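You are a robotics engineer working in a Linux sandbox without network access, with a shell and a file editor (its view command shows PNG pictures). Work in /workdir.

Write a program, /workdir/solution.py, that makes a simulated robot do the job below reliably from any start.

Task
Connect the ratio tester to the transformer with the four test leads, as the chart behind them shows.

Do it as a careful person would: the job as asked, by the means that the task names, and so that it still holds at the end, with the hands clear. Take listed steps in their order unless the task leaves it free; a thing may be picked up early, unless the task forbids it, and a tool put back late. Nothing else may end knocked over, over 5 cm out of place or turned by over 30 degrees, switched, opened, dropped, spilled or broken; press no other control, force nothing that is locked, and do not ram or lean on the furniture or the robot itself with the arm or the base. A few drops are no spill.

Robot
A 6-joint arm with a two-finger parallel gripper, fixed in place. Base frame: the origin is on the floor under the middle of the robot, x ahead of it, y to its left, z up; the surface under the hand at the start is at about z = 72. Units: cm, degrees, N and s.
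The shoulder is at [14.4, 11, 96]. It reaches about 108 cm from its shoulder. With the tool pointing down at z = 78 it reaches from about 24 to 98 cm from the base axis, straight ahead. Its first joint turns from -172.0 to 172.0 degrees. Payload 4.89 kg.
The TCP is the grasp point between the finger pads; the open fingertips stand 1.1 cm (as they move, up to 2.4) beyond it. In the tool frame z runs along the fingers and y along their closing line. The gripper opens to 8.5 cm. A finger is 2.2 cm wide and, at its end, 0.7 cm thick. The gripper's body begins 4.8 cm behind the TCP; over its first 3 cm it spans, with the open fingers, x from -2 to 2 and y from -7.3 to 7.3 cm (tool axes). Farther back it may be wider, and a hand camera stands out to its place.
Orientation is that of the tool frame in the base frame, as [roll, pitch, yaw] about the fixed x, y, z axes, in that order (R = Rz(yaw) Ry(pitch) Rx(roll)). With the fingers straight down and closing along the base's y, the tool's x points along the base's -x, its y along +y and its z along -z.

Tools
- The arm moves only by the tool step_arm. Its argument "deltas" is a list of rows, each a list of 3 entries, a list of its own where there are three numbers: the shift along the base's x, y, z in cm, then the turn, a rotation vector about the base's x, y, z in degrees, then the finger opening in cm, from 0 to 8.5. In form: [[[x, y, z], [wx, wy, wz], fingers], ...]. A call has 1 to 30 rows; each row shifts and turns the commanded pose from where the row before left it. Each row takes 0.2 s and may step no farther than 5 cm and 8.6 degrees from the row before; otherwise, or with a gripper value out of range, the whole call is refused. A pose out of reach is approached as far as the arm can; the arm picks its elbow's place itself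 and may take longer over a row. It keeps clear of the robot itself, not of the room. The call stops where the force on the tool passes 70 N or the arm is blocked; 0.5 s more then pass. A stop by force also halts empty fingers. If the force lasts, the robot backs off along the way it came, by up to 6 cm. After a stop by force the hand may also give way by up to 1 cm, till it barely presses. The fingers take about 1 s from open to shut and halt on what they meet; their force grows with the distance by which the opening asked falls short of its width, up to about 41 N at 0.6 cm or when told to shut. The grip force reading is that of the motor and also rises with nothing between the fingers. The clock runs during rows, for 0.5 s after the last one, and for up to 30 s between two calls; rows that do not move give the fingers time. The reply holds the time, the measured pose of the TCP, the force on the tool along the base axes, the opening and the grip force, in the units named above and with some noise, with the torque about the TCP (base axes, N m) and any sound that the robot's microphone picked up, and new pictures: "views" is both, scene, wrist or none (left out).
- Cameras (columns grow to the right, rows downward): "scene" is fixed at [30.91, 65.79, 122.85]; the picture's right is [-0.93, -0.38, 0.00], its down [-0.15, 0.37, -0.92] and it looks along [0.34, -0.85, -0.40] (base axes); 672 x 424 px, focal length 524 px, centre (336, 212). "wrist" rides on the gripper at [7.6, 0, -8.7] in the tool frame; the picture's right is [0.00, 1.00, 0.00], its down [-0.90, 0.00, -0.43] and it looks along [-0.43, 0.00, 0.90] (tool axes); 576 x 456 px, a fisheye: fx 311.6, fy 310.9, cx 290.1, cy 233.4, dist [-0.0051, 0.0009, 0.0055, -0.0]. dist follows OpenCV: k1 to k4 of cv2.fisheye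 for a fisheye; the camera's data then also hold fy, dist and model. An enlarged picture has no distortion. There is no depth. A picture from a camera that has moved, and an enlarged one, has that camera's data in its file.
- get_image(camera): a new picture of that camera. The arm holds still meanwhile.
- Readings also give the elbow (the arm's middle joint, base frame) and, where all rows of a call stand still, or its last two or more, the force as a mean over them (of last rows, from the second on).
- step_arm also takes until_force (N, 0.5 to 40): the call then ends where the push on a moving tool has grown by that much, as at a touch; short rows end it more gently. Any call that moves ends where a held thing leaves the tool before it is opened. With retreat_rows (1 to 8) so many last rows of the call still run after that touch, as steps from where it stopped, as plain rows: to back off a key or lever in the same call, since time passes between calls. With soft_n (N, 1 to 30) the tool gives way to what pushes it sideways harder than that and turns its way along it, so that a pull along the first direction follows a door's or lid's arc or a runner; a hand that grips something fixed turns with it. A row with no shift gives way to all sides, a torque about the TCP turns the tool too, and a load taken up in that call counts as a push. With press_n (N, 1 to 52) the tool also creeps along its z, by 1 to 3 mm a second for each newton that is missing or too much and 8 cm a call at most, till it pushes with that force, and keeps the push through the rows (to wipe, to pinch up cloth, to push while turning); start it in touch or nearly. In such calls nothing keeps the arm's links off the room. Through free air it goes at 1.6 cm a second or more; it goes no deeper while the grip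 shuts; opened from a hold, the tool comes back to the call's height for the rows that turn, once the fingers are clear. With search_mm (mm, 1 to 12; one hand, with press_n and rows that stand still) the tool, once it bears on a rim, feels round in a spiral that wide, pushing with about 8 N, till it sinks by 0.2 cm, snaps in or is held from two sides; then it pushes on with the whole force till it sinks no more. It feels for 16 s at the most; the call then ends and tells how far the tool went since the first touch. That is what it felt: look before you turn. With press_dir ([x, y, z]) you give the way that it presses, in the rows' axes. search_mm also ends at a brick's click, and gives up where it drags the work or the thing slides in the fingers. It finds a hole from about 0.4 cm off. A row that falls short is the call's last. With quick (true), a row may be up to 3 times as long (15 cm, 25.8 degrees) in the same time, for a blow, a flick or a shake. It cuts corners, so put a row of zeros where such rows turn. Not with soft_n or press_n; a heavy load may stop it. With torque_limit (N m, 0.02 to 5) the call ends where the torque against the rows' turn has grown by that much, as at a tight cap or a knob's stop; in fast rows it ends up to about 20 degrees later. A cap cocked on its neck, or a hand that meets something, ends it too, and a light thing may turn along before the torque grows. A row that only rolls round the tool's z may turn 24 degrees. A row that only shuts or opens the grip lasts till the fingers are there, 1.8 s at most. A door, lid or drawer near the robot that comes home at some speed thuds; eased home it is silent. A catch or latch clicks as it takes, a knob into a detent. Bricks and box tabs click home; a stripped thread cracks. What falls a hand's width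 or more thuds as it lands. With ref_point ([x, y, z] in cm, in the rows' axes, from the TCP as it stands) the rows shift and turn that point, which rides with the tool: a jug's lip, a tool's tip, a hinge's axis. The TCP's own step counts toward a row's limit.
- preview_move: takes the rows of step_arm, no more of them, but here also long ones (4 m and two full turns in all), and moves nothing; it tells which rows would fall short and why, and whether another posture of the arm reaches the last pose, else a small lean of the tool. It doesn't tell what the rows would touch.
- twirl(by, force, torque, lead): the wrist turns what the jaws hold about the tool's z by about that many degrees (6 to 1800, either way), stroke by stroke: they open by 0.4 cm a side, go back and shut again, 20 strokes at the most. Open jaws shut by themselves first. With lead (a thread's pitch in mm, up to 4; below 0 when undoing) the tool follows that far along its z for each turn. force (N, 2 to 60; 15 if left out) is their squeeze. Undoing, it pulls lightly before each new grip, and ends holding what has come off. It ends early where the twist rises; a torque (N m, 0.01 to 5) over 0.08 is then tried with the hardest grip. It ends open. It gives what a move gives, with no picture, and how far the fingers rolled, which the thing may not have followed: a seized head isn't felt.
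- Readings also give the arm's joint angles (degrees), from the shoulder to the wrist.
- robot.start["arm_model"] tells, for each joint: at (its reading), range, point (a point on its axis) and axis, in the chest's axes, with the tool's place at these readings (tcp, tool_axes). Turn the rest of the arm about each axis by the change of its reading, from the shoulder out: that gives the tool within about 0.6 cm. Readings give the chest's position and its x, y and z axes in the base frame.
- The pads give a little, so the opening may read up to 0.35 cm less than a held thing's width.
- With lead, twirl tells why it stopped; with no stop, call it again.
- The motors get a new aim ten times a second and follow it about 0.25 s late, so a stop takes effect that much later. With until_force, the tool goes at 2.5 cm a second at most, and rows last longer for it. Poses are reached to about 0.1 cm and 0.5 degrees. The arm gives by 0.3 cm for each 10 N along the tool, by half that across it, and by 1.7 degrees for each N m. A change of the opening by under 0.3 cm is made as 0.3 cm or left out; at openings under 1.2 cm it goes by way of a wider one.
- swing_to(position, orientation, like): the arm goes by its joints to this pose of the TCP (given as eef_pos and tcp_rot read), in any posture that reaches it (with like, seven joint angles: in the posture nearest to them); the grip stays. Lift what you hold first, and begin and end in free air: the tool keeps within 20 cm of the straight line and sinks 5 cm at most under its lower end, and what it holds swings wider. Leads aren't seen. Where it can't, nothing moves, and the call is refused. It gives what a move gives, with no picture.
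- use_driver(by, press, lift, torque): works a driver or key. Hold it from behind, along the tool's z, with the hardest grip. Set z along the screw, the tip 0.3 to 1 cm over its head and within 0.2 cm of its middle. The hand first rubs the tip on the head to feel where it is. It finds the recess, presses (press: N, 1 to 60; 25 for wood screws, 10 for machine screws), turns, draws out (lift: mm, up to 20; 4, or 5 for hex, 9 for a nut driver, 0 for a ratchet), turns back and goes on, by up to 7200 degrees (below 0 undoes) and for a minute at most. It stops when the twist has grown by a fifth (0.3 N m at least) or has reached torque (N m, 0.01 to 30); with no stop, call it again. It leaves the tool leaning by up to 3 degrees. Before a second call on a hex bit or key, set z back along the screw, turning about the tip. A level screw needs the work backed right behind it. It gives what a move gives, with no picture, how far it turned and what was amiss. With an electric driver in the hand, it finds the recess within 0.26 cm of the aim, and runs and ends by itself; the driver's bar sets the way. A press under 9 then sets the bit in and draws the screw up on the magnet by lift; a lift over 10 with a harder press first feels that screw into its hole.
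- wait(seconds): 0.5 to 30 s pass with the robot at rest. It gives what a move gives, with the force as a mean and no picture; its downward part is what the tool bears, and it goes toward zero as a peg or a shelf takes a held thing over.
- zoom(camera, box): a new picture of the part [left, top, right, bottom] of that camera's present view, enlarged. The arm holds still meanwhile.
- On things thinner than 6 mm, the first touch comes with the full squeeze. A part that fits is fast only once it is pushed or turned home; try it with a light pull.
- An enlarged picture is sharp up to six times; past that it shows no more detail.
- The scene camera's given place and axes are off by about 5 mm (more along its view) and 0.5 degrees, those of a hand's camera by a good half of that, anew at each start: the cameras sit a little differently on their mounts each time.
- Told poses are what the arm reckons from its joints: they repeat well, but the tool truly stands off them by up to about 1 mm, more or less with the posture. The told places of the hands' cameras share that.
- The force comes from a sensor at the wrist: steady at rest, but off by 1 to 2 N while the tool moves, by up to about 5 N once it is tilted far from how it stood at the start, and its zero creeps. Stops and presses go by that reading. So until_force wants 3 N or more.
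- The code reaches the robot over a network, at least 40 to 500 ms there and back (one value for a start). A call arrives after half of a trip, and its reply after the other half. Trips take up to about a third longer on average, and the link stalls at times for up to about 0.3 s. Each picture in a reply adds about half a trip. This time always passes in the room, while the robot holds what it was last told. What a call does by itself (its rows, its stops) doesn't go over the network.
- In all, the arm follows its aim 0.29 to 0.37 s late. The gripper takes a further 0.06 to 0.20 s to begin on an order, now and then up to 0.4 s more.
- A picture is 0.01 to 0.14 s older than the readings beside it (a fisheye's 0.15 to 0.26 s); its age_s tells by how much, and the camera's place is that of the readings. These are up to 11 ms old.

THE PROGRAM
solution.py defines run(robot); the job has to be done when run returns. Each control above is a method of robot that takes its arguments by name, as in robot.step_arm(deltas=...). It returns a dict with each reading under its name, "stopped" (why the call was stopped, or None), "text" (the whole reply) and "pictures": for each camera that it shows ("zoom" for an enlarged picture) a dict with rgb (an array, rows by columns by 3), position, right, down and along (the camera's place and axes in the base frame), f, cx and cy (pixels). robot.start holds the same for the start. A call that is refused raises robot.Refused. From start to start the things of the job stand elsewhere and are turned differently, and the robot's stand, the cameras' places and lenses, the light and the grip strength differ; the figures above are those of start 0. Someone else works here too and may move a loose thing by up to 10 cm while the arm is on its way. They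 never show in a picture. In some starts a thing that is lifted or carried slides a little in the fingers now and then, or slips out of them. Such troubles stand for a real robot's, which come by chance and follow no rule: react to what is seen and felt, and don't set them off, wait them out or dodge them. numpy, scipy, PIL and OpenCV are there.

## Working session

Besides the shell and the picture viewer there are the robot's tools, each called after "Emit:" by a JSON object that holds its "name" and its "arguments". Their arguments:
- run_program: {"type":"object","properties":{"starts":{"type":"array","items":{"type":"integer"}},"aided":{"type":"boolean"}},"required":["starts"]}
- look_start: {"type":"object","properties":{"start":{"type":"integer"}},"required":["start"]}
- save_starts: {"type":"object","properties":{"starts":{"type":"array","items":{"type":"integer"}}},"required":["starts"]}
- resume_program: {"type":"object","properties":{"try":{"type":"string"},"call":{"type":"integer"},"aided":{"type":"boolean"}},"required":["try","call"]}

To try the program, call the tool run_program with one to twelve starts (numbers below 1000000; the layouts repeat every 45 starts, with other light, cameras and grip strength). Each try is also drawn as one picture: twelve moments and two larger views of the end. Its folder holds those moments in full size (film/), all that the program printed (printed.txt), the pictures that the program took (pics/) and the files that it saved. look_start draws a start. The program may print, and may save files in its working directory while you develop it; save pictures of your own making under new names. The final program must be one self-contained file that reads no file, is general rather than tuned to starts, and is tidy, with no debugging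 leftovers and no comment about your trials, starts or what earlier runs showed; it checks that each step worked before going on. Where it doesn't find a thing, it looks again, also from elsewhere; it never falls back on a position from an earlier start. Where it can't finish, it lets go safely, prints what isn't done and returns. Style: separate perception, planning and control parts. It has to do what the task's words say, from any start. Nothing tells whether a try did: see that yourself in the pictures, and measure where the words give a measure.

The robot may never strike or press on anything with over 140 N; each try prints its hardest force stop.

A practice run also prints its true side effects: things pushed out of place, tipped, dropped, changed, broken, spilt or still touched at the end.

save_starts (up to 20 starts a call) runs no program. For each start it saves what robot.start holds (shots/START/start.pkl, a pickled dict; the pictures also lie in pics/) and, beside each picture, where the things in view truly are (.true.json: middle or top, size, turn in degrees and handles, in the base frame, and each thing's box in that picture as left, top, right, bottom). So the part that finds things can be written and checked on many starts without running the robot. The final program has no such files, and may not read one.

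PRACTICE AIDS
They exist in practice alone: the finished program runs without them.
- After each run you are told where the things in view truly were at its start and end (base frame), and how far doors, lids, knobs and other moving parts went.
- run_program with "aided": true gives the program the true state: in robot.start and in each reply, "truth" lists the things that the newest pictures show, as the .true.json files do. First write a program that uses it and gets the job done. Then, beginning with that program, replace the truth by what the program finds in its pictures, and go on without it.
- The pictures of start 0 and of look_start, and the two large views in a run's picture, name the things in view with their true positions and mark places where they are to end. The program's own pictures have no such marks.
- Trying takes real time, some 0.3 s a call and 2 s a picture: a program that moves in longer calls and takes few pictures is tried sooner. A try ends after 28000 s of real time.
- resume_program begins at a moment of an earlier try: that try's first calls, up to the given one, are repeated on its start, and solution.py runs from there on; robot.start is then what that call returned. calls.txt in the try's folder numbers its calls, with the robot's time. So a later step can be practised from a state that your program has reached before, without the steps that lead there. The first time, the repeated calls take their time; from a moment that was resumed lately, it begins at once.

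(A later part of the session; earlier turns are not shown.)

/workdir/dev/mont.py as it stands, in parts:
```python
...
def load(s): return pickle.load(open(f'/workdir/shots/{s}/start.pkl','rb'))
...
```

View /workdir/dev/out/m_wrist0.png

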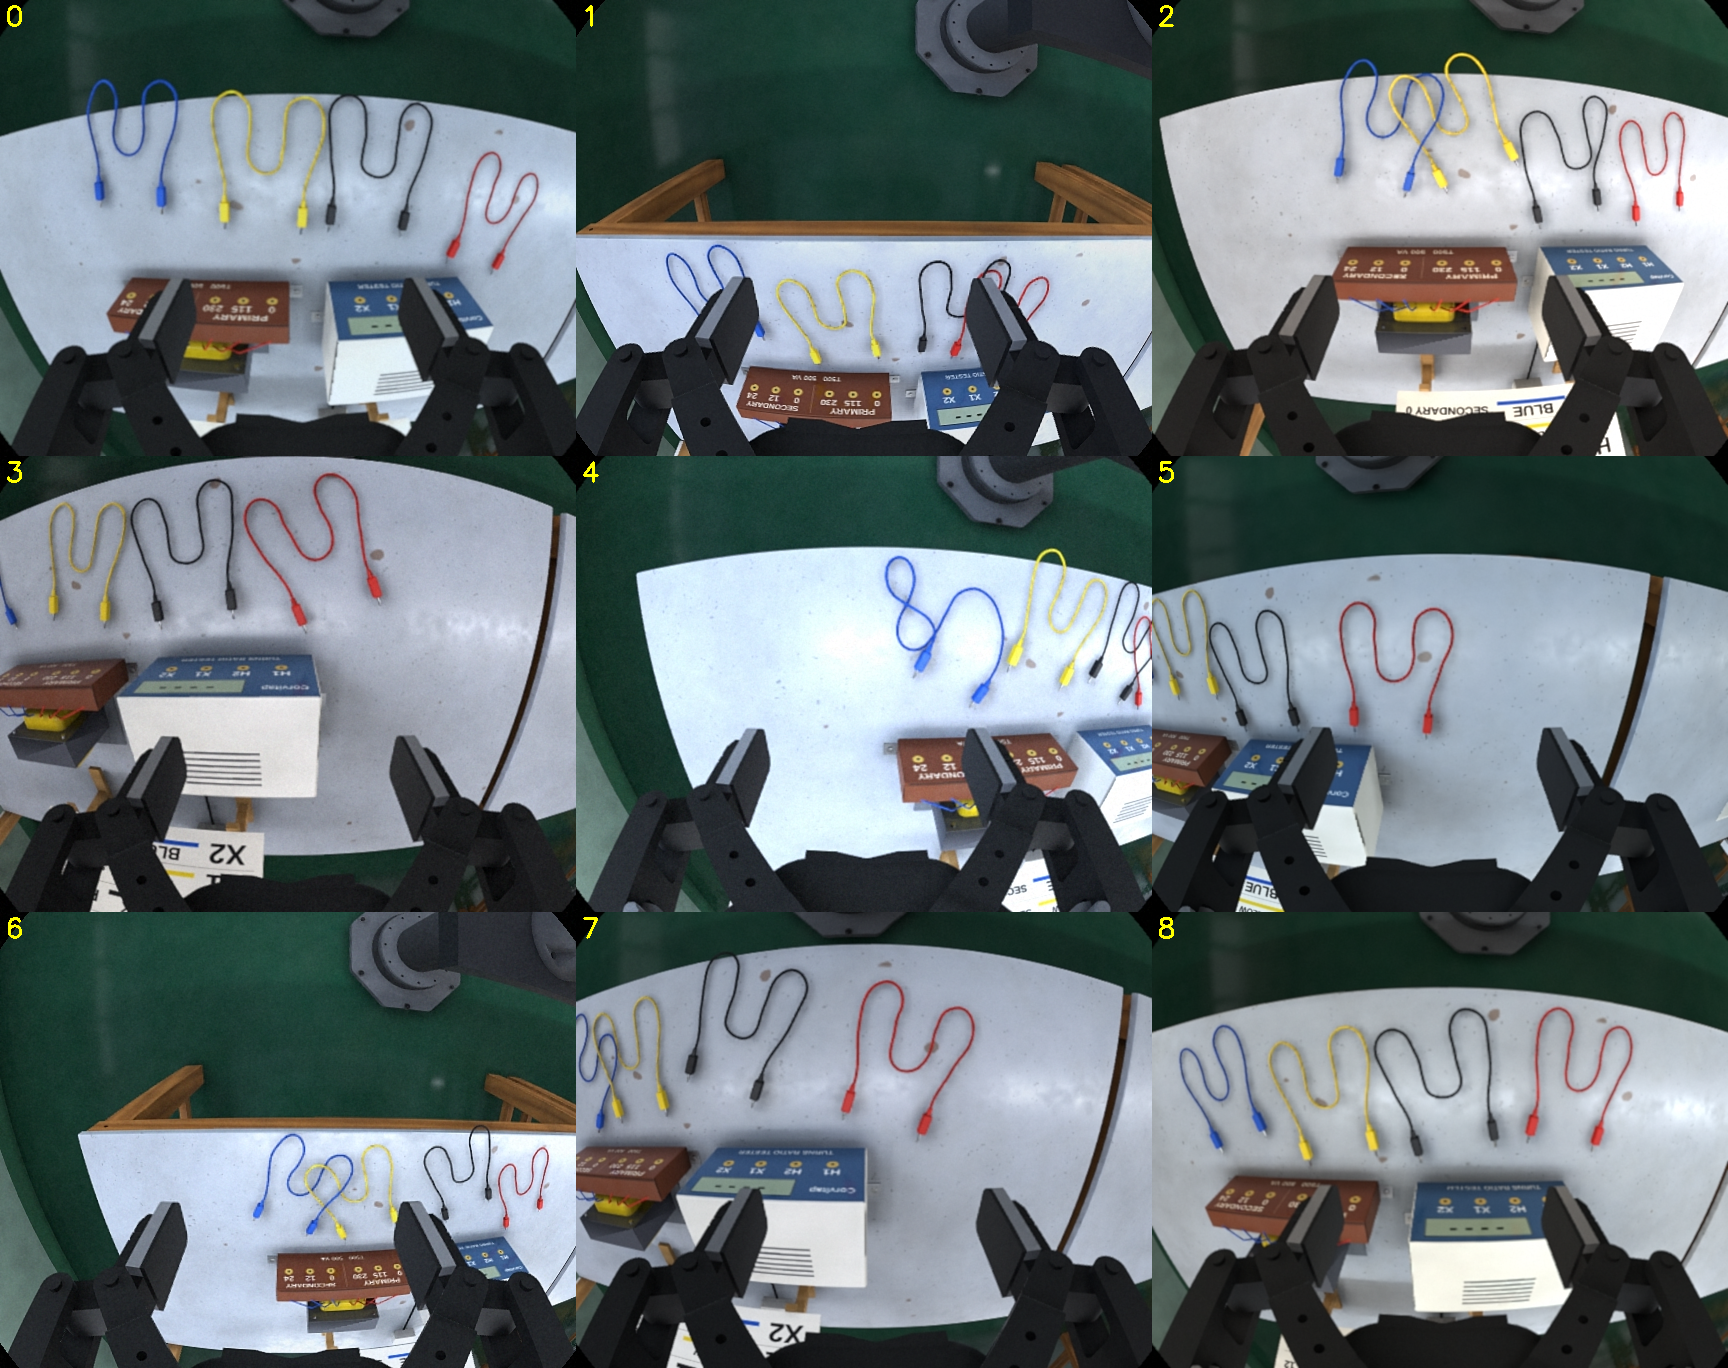

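View /workdir/dev/out/m_scene1.png

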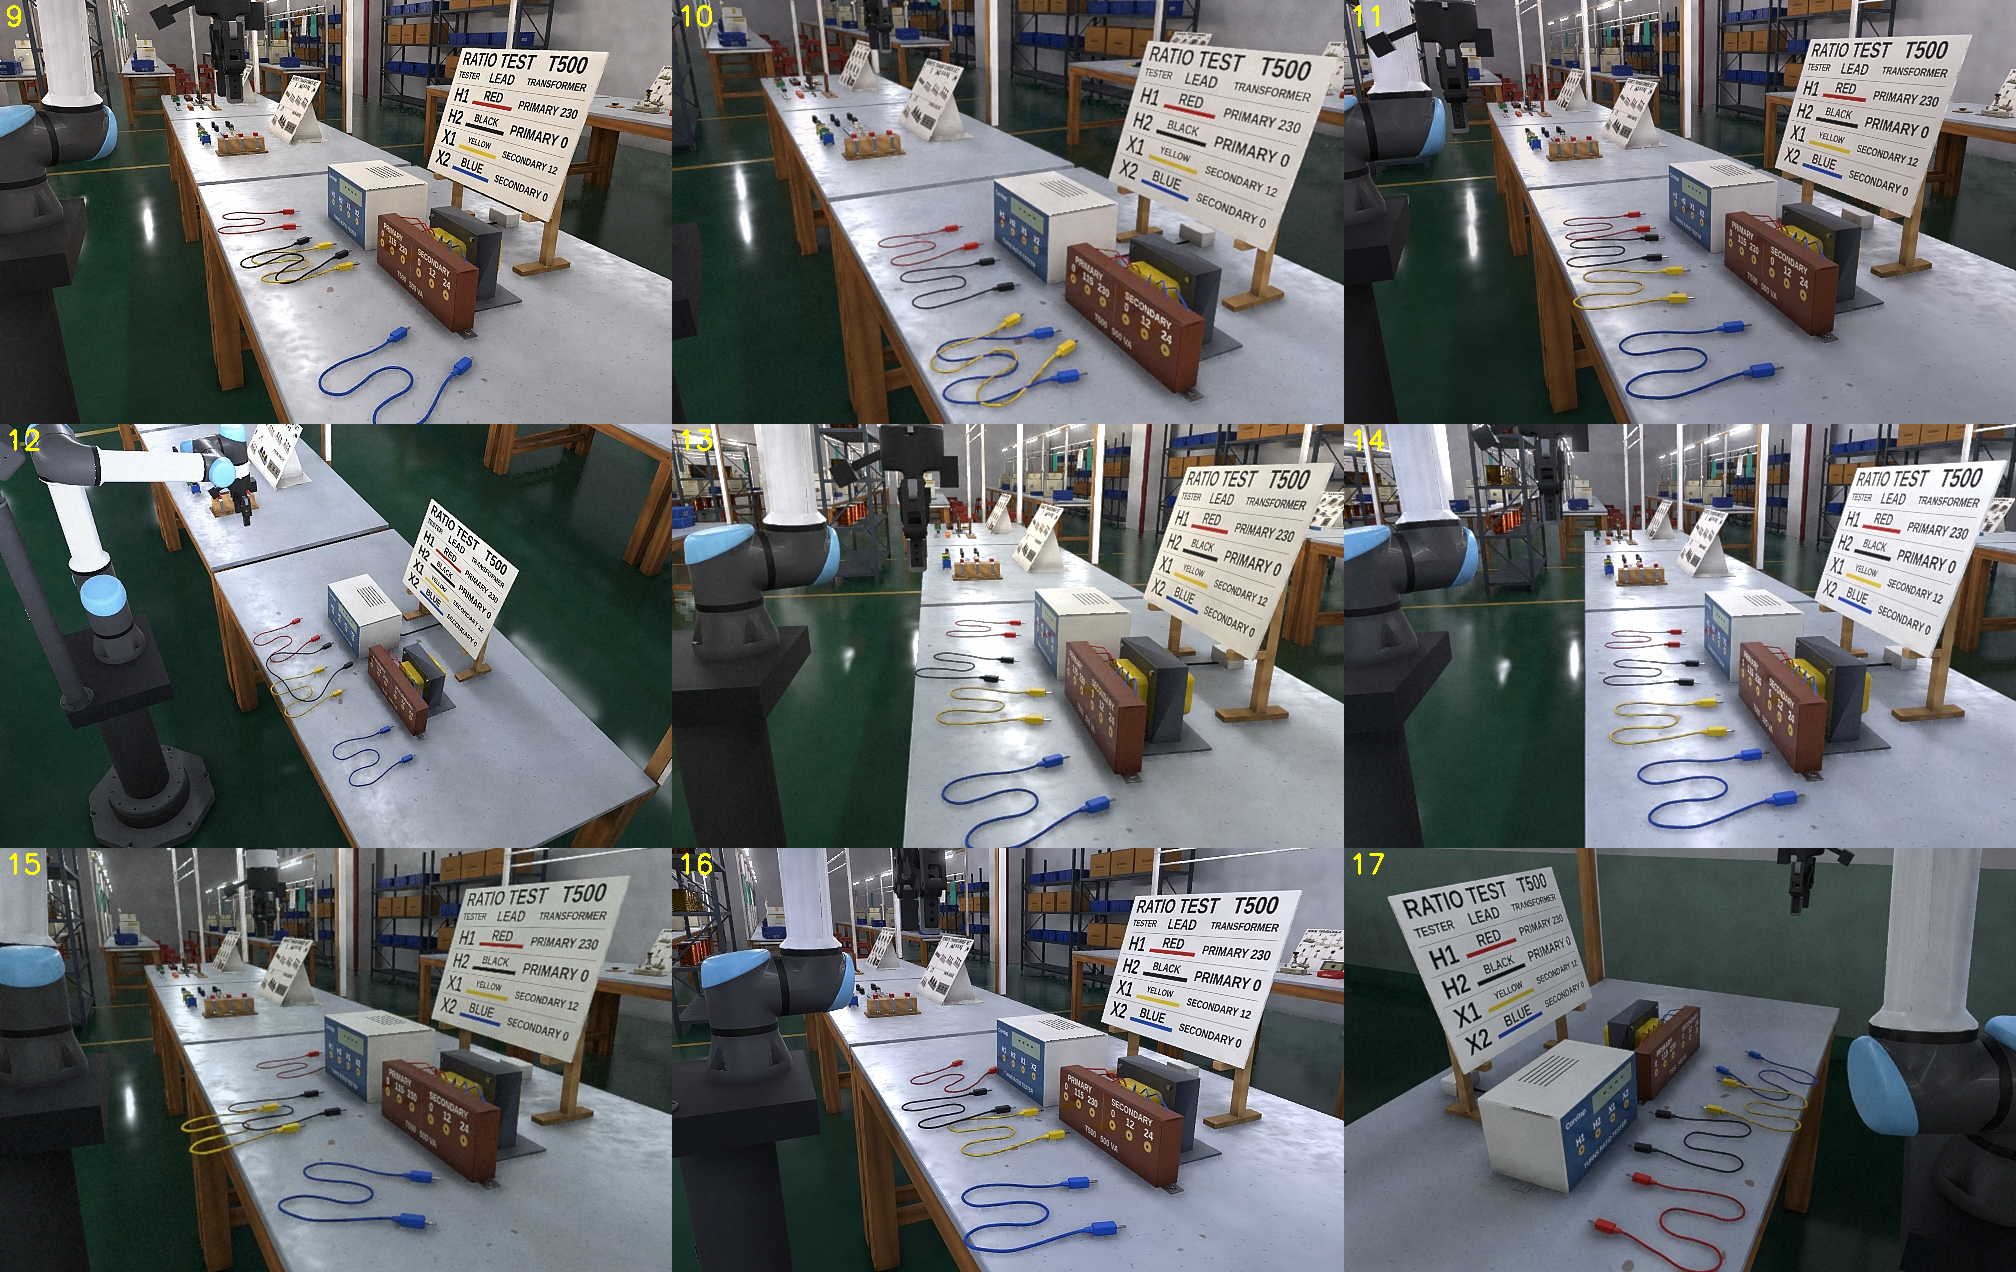

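View /workdir/dev/out/m_scene2.png

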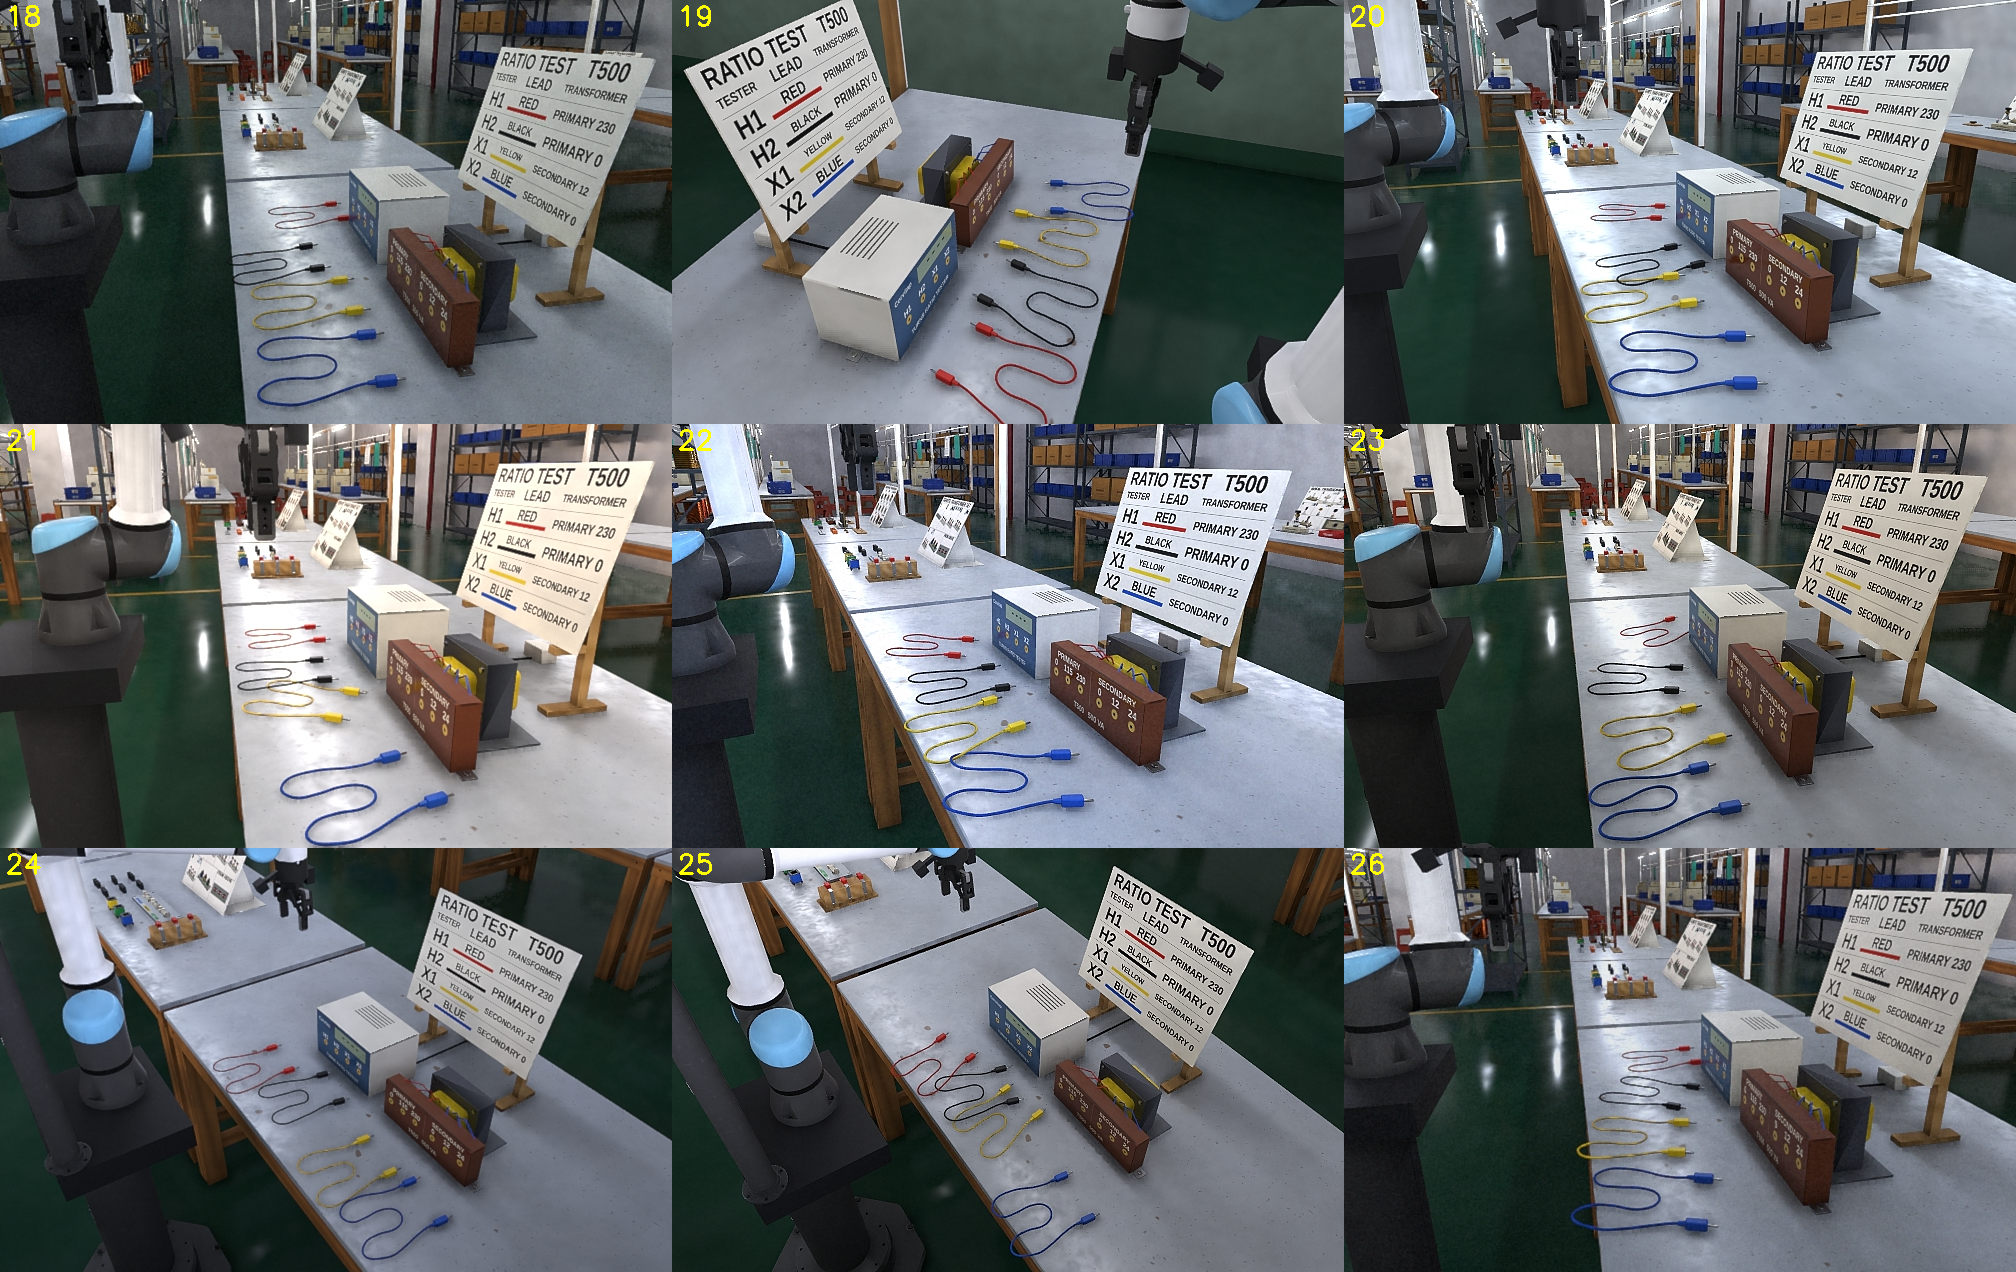

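View /workdir/dev/out/m_scene3.png

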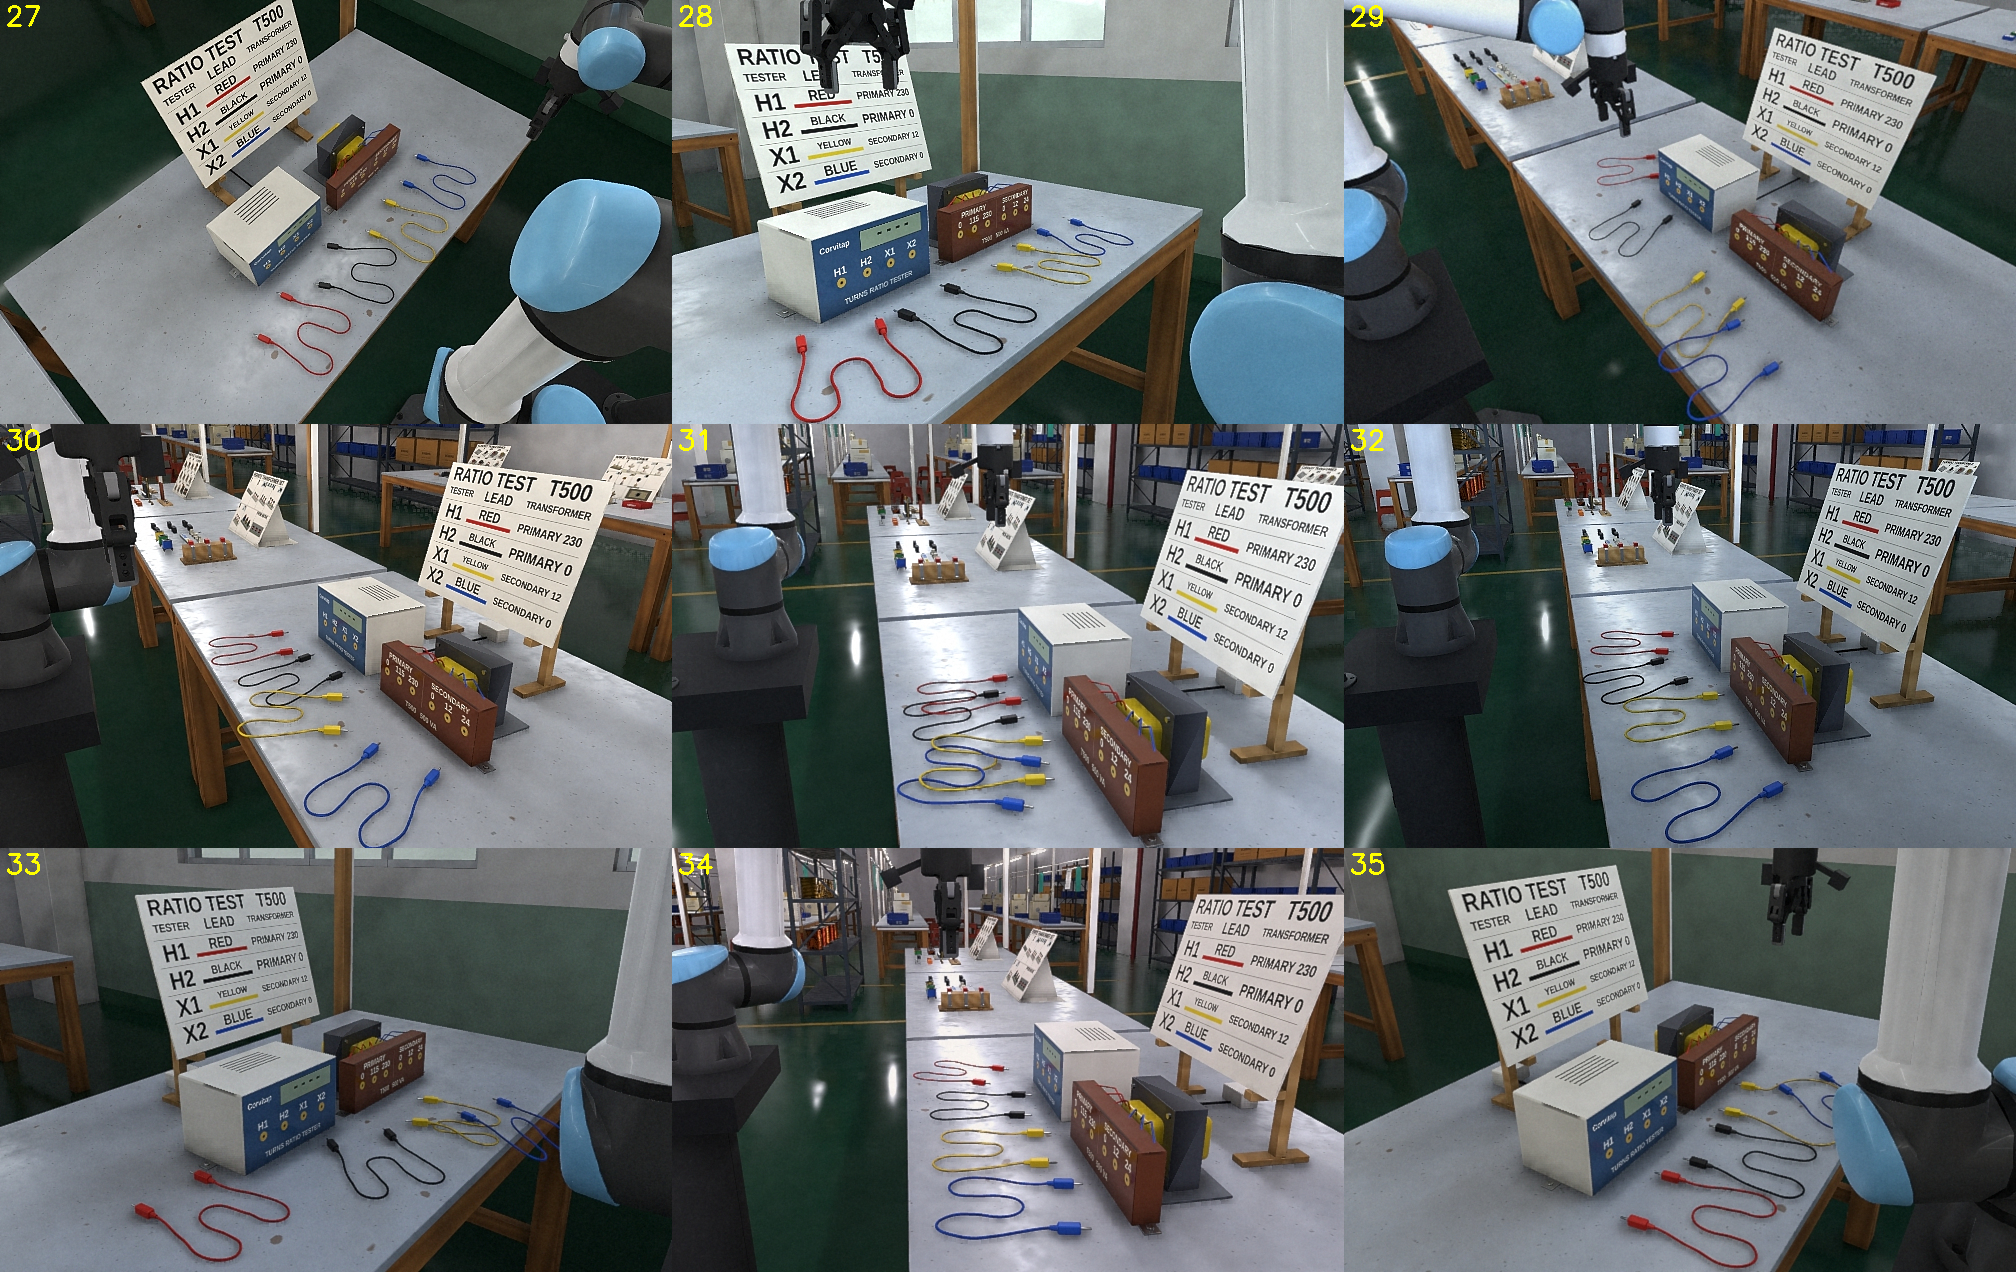

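View /workdir/dev/out/m_scene4.png

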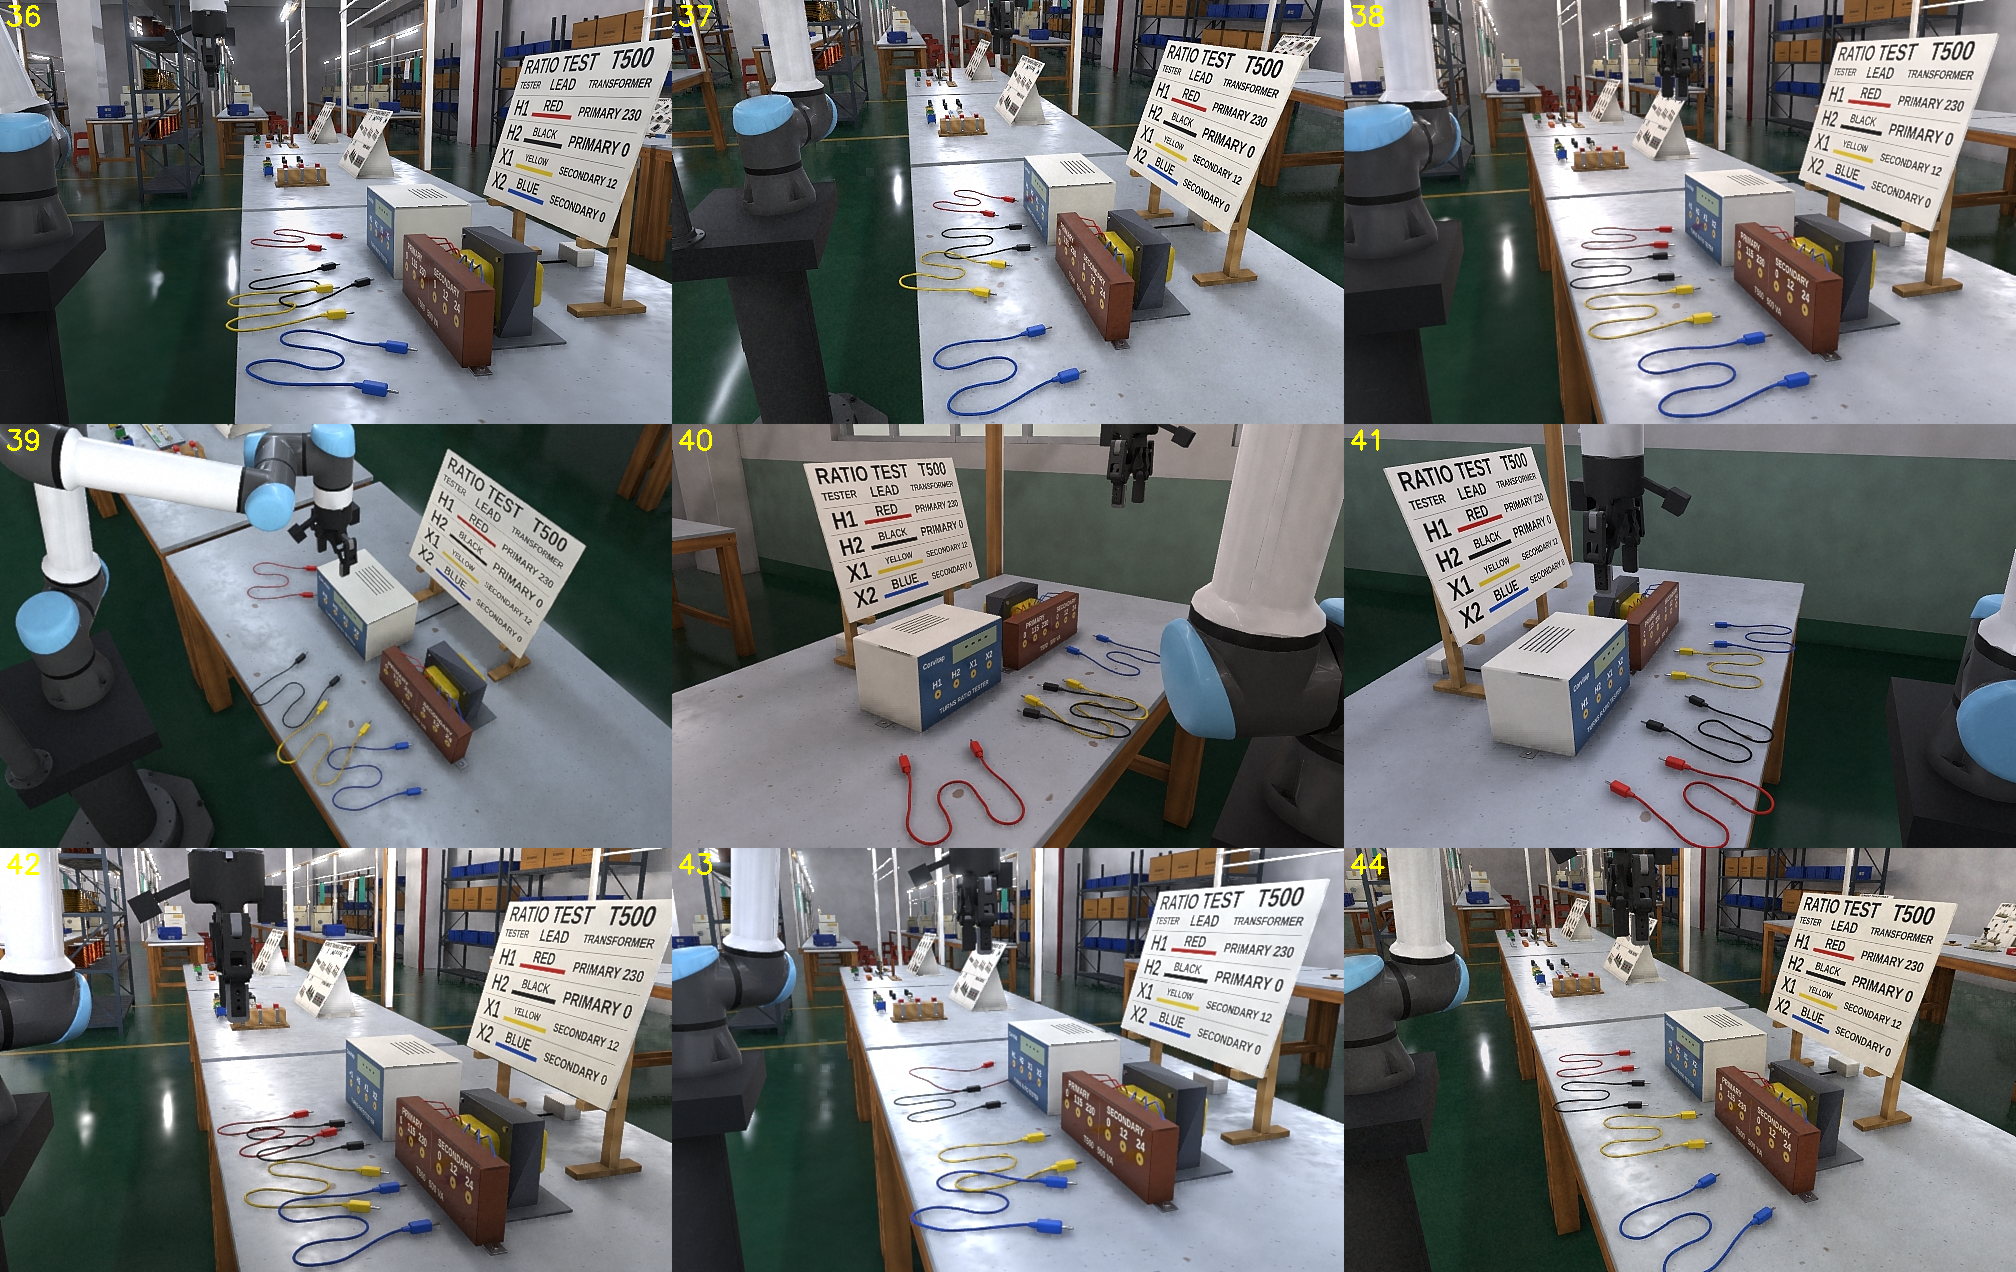

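```bash
cd /workdir; cat > dev/stats.py <<'E'
import json,numpy as np
for s in range(50):
    seen={}
    names=set()
    for c in ('scene','wrist'):
        for t in json.load(open(f'shots/{s}/pics/000_{c}.true.json'))['things']:
            names.add(t['name'])
            if 'plug' in t['name']: seen[(t['name'],tuple(t['centre']))]=t
    L=sorted(seen.values(),key=lambda t:-t['centre'][1])
    print(s,' '.join(f"{t['name'][:3]}({t['centre'][0]:.0f},{t['centre'][1]:.0f},{t['centre'][2]-72:.1f}|{t['yaw']+90:.0f}{'' if t['tilt']==90 else '/%d'%t['tilt']})" for t in L), [n for n in names if 'plug' not in n and 'lead' not in n] or '')
E
python3 dev/stats.py
```

```text
0 red(71,18,0.6|-15) red(68,8,0.6|-15) bla(63,-2,0.6|-4) bla(62,-14,0.6|-4) yel(62,-18,0.6|-4) yel(61,-29,0.6|-4) blu(59,-38,0.6|-8) blu(57,-50,0.6|-8) 
1 red(69,-12,0.6|-10) bla(66,-18,0.7|-1/88) red(67,-23,0.7|-9/89) bla(65,-29,0.6|-1) yel(66,-37,0.6|12) yel(69,-48,0.6|12) blu(62,-58,0.6|12) blu(65,-69,0.6|12) 
2 red(63,16,0.6|18) red(67,5,0.6|18) bla(64,-4,0.6|18) bla(67,-15,0.6|18) yel(57,-20,0.6|29) yel(61,-31,0.6|26) blu(62,-36,0.7|-17/87) blu(59,-47,0.6|-14) 
3 red(54,9,0.6|22) red(58,-2,0.6|22) bla(55,-11,0.6|5) bla(56,-22,0.6|5) yel(56,-31,0.6|-12) yel(53,-42,0.6|-12) blu(54,-55,0.6|23) blu(58,-65,0.6|23) 
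4 red(53,17,0.6|21) red(57,7,0.6|24) bla(56,2,0.7|-26/87) bla(51,-9,0.6|-21) yel(52,-15,0.6|-16) yel(49,-26,0.6|-16) blu(56,-30,0.6|-29) blu(50,-40,0.7|-24/89) 
5 red(69,19,0.6|-6) red(68,8,0.6|-6) bla(68,-2,0.6|3) bla(69,-13,0.6|3) yel(63,-18,0.6|1) yel(63,-29,0.6|1) blu(60,-37,0.6|-2) blu(59,-48,0.6|-2) 
6 red(64,19,0.6|23) red(68,8,0.6|23) bla(59,-1,0.6|24) bla(64,-11,0.6|24) yel(63,-24,0.6|21) yel(67,-34,0.6|26) blu(66,-40,0.7|-22/88) blu(61,-51,0.6|-23) 
7 red(65,14,0.6|-17) red(62,3,0.6|-17) bla(60,-10,0.6|-24) bla(55,-20,0.6|-24) yel(60,-27,0.6|4) yel(61,-38,0.7|4/88) blu(63,-44,0.6|-31) blu(57,-54,0.6|-32) 
8 red(60,10,0.6|-8) red(59,-2,0.6|-8) bla(60,-7,0.6|13) bla(62,-18,0.6|13) yel(61,-25,0.6|9) yel(63,-36,0.6|9) blu(58,-43,0.6|16) blu(61,-54,0.6|16) 
9 red(65,6,0.6|-14) red(62,-4,0.6|-14) bla(63,-14,0.7|25) yel(66,-19,0.6|3) bla(68,-24,0.6|24) yel(67,-30,0.6|4) blu(65,-56,0.6|25) blu(70,-66,0.6|25) 
10 red(67,4,0.6|1) red(68,-7,0.6|1) bla(67,-15,0.6|-6) bla(66,-26,0.6|-6) yel(62,-37,0.6|20) blu(65,-43,0.6|-12) yel(66,-48,0.6|20) blu(63,-54,0.6|-12) 
11 red(67,1,0.6|-6) red(66,-10,0.6|-9) bla(65,-16,0.6|-17) bla(62,-27,0.6|-16) yel(64,-35,0.6|-19) yel(60,-45,0.6|-19) blu(64,-57,0.6|-9) blu(63,-68,0.6|-9) 
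12 red(63,-3,0.6|13) red(65,-14,0.6|13) bla(67,-19,0.6|12) yel(60,-28,0.6|5) bla(69,-30,0.6|12) yel(61,-39,0.6|5) blu(68,-58,0.6|3) blu(68,-69,0.6|3) 
13 red(67,32,0.6|-16) red(64,22,0.6|-16) bla(60,3,0.6|-25) bla(56,-7,0.6|-25) yel(64,-15,0.6|-14) yel(61,-26,0.6|-14) blu(61,-39,0.6|17) blu(64,-49,0.6|17) 
14 red(69,28,0.6|-12) red(67,17,0.6|-12) bla(68,3,0.6|-17) bla(65,-8,0.6|-17) yel(67,-18,0.6|-6) yel(66,-29,0.6|-6) blu(69,-37,0.6|4) blu(70,-49,0.6|4) 
15 red(66,20,0.6|15) red(69,10,0.6|15) bla(55,-10,0.6|1) yel(45,-14,0.6|3) bla(55,-21,0.6|1) yel(46,-26,0.6|3) blu(58,-49,0.6|-36) blu(51,-58,0.6|-36) 
16 red(52,12,0.6|34) red(59,2,0.6|34) bla(50,-11,0.6|3) bla(50,-22,0.7|2/89) yel(55,-26,0.6|-4) yel(54,-37,0.6|-3) blu(49,-52,0.6|-16) blu(46,-63,0.6|-16) 
17 red(55,20,0.6|-1) red(55,8,0.6|-1) bla(58,1,0.6|6) bla(59,-10,0.6|6) yel(51,-15,0.6|2) yel(51,-27,0.7|-4/88) blu(54,-32,0.6|-24) blu(50,-42,0.6|-24) 
18 red(67,24,0.6|4) red(68,13,0.6|4) bla(56,-2,0.6|9) bla(56,-13,0.6|4) yel(60,-19,0.6|3) yel(60,-30,0.6|0) blu(60,-38,0.6|-2) blu(59,-49,0.6|-2) 
19 red(60,-4,0.6|-12) red(58,-15,0.6|-12) bla(60,-21,0.6|-14) bla(58,-32,0.6|-14) yel(62,-37,0.6|2) yel(62,-48,0.6|2) blu(55,-52,0.6|15) blu(58,-63,0.6|15) 
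20 red(75,17,0.6|-22) red(70,6,0.6|-22) bla(67,-15,0.6|10) bla(69,-26,0.6|10) yel(62,-30,0.7|-4/89) yel(62,-41,0.6|-3) blu(65,-53,0.6|-19) blu(61,-64,0.6|-19) 
21 red(57,19,0.6|1) red(57,7,0.6|1) bla(54,-6,0.6|-3) bla(53,-17,0.7|-2/89) yel(57,-24,0.6|-30) yel(52,-34,0.6|-30) blu(57,-48,0.6|12) blu(59,-58,0.6|12) 
22 red(64,10,0.6|-36) red(58,1,0.6|-36) bla(62,-9,0.6|-7) bla(61,-20,0.6|-7) yel(56,-24,0.6|9) yel(57,-35,0.6|10) blu(59,-46,0.6|-21) blu(55,-56,0.6|-22) 
23 red(67,22,0.6|28) red(73,12,0.6|28) bla(62,-11,0.6|-18) bla(58,-22,0.6|-18) yel(60,-30,0.6|10) yel(62,-41,0.6|10) blu(56,-48,0.6|7) blu(58,-57,0.6|2) 
24 red(48,2,0.6|-5) red(48,-9,0.6|-5) bla(54,-15,0.6|-11) bla(52,-26,0.6|-11) yel(49,-40,0.6|-5) yel(48,-51,0.6|-5) blu(50,-55,0.6|-6) blu(49,-66,0.6|-6) 
25 red(45,8,0.6|14) red(48,-3,0.7|14/89) bla(52,-11,0.6|-15) yel(49,-17,0.6|10) bla(49,-21,0.6|-18) yel(51,-28,0.6|10) blu(46,-45,0.6|-8) blu(44,-56,0.6|-8) 
26 red(73,20,0.6|3) red(74,8,0.6|3) bla(69,-8,0.6|-34) bla(62,-17,0.6|-34) yel(62,-24,0.6|-16) yel(59,-35,0.6|-16) blu(62,-44,0.6|-20) blu(58,-54,0.6|-20) 
27 red(58,18,0.6|17) red(62,8,0.6|17) bla(56,-1,0.6|31) bla(62,-10,0.6|31) yel(56,-20,0.6|15) yel(59,-31,0.6|15) blu(59,-40,0.6|14) blu(62,-51,0.6|14) 
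28 red(70,11,0.6|-27) red(65,1,0.6|-27) bla(65,-4,0.6|3) bla(65,-15,0.6|3) yel(64,-28,0.6|18) yel(66,-39,0.6|13) blu(68,-50,0.6|-9) blu(66,-60,0.6|-13) 
29 red(82,27,0.6|-28) red(77,17,0.6|-28) bla(65,9,0.6|15) bla(68,-2,0.6|15) yel(61,-23,0.6|9) yel(63,-34,0.6|9) blu(59,-38,0.7|-8/89) blu(58,-49,0.6|-6) 
30 red(60,11,0.6|-10) red(58,-0,0.6|-10) bla(60,-5,0.6|13) bla(63,-16,0.6|14) yel(59,-24,0.7|-28/89) yel(53,-34,0.6|-29) blu(56,-42,0.6|26) blu(61,-52,0.6|26) 
31 red(54,-10,0.6|1) bla(50,-17,0.7|4/89) red(54,-22,0.6|-2) bla(51,-29,0.6|4) yel(53,-37,0.6|-14) blu(51,-43,0.7|-25/88) yel(50,-48,0.6|-10) blu(46,-53,0.6|-28) 
32 red(58,11,0.6|-19) red(54,0,0.6|-19) bla(52,-5,0.6|14) bla(54,-16,0.6|14) yel(58,-24,0.6|-5) yel(57,-35,0.6|-5) blu(55,-43,0.6|20) blu(59,-53,0.6|20) 
33 red(78,16,0.6|3) red(78,5,0.6|3) bla(69,-16,0.6|-30) bla(63,-26,0.6|-30) yel(61,-33,0.7|25) blu(55,-41,0.7|-16/88) yel(65,-44,0.6|23) blu(52,-52,0.7|-15/89) 
34 red(67,10,0.6|-32) red(61,0,0.6|-32) bla(68,-9,0.6|-13) bla(66,-20,0.6|-13) yel(68,-28,0.6|-10) yel(66,-40,0.6|-10) blu(68,-46,0.6|-12) blu(65,-57,0.6|-12) 
35 red(49,12,0.6|9) red(51,0,0.6|9) bla(49,-5,0.6|7) bla(51,-16,0.6|7) yel(52,-22,0.6|11) yel(54,-33,0.6|11) blu(47,-36,0.6|-28) blu(42,-46,0.6|-28) 
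36 red(68,18,0.6|-35) red(62,8,0.6|-35) bla(63,-5,0.6|25) bla(67,-15,0.6|27) yel(60,-17,0.7|7/88) yel(60,-29,0.6|3) blu(67,-42,0.6|-28) blu(61,-51,0.6|-28) 
37 red(61,10,0.6|-39) red(54,1,0.6|-39) bla(59,-8,0.6|-3) bla(58,-19,0.6|-3) yel(52,-25,0.6|-26) yel(47,-35,0.6|-29) blu(54,-48,0.6|10) blu(56,-59,0.6|10) 
38 red(60,17,0.6|-20) red(56,6,0.6|-20) bla(54,-0,0.6|-9) bla(52,-11,0.6|-9) yel(54,-18,0.6|-3) yel(53,-29,0.6|-3) blu(58,-37,0.6|3) blu(58,-48,0.6|3) 
39 red(75,14,0.6|-35) red(68,5,0.6|-35) bla(55,-14,0.6|18) bla(59,-25,0.6|18) yel(52,-30,0.6|26) yel(57,-40,0.7|24/88) blu(62,-48,0.6|-21) blu(58,-59,0.6|-23) 
40 red(59,14,0.6|-35) red(53,5,0.6|-35) bla(52,-10,0.7|9) yel(54,-14,0.6|-11) bla(54,-21,0.6|11) yel(51,-24,0.7|-11/89) blu(59,-40,0.6|-13) blu(56,-51,0.6|-13) 
41 red(54,11,0.6|-19) red(48,3,0.6|-10) bla(54,-6,0.6|-13) bla(50,-16,0.6|-24) yel(56,-24,0.6|7) yel(57,-35,0.6|7) blu(50,-41,0.6|12) blu(53,-52,0.6|12) 
42 red(62,8,0.6|15) bla(68,1,0.6|-3) red(65,-3,0.7|17/89) bla(68,-10,0.6|-1) yel(68,-20,0.6|-29) blu(68,-26,0.6|1) yel(63,-30,0.6|-27) blu(69,-37,0.6|1) 
43 red(68,9,0.6|33) bla(60,-9,0.6|5) bla(60,-20,0.6|5) yel(62,-38,0.6|3) yel(63,-50,0.6|4) blu(60,-54,0.7|-26/88) blu(54,-64,0.6|-28) 
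44 red(61,16,0.6|-11) red(59,5,0.6|-11) bla(59,-5,0.6|-20) bla(55,-15,0.6|-20) yel(64,-23,0.6|-15) yel(61,-34,0.6|-15) blu(58,-45,0.6|20) blu(62,-56,0.6|20) 
45 red(71,18,0.6|-15) red(68,8,0.6|-15) bla(63,-2,0.6|-4) bla(62,-14,0.6|-4) yel(62,-18,0.6|-4) yel(61,-29,0.6|-4) blu(59,-38,0.6|-8) blu(57,-50,0.6|-8) 
46 red(69,-12,0.6|-10) bla(66,-18,0.7|-1/88) red(67,-23,0.7|-9/89) bla(65,-29,0.6|-1) yel(66,-37,0.6|12) yel(69,-48,0.6|12) blu(62,-58,0.6|12) blu(65,-69,0.6|12) 
47 red(63,16,0.6|18) red(67,5,0.6|18) bla(64,-4,0.6|18) bla(67,-15,0.6|18) yel(57,-20,0.6|29) yel(61,-31,0.6|26) blu(62,-36,0.7|-17/87) blu(59,-47,0.6|-14) 
48 red(54,9,0.6|22) red(58,-2,0.6|22) bla(55,-11,0.6|5) bla(56,-22,0.6|5) yel(56,-31,0.6|-12) yel(53,-42,0.6|-12) blu(54,-55,0.6|23) blu(58,-65,0.6|23) 
49 red(53,17,0.6|21) red(57,7,0.6|24) bla(56,2,0.7|-26/87) bla(51,-9,0.6|-21) yel(52,-15,0.6|-16) yel(49,-26,0.6|-16) blu(56,-30,0.6|-29) blu(50,-40,0.7|-24/89) 
```

```bash
cd /workdir; cat > dev/lib0.py <<'E'
import numpy as np, pickle, cv2
from scipy.spatial.transform import Rotation as Rot
DOWN=np.diag([-1.,1,-1])
def ori(yaw,tilt):
    return Rot.from_euler('z',yaw,degrees=True).as_matrix()@Rot.from_euler('y',-tilt,degrees=True).as_matrix()@DOWN
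class A:
    def __init__(s,robot):
        s.r=robot; s.last=robot.start; s.g=float(np.clip(robot.start['width'],0,8.5)); s.log=[]
    @property
    def p(s): return np.array(s.last['eef_pos'])
    @property
    def R(s): return Rot.from_euler('xyz',s.last['tcp_rot'],degrees=True).as_matrix()
    def rec(s,tag,r):
        s.log.append((tag,r)); 
        if 'eef_pos' in r: s.last=r
        print(tag,'|',r['text'].replace('\n','; ')[:600]); return r
    def go(s,p,R=None,g=None,step=4.5,tag='go',**k):
        if g is not None: s.g=g
        d=np.array(p)-s.p; w=Rot.from_matrix((R if R is not None else s.R)@s.R.T).as_rotvec(degrees=True)
        n=int(max(1,np.ceil(np.linalg.norm(d)/step),np.ceil(np.linalg.norm(w)/8)))
        return s.rec(tag,s.r.step_arm(deltas=[[list(d/n),list(w/n),s.g]]*n,**k))
    def grip(s,g,**k):
        s.g=g; return s.rec('grip',s.r.step_arm(deltas=[[[0,0,0],[0,0,0],g]],**k))
    def pic(s,cam='wrist',tag='pic'): return s.rec(tag,s.r.get_image(camera=cam))
    def zoom(s,box,cam='wrist',tag='zoom'): return s.rec(tag,s.r.zoom(camera=cam,box=[int(b) for b in box]))
    def save(s): pickle.dump(s.log,open('log.pkl','wb'))
E
cat dev/lib0.py > solution.py; cat >> solution.py <<'E'
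def run(robot):
    a=A(robot)
    a.go([62,-3,84],ori(0,25)); a.pic(); a.zoom([190,100,390,260]); a.pic('scene')
    a.go([62,-30,84],ori(0,25)); a.pic(); a.zoom([190,100,390,260])
    a.go([62.3,-17.6,78],ori(-4,20)); a.pic(); a.zoom([230,130,350,250])
    a.pic('scene'); a.zoom([280,120,480,300],'scene')
    a.grip(3.0); a.pic()
    a.grip(1.3); a.pic()
    a.grip(0); a.pic()
    a.save()
E
```

```text
(no output)
```

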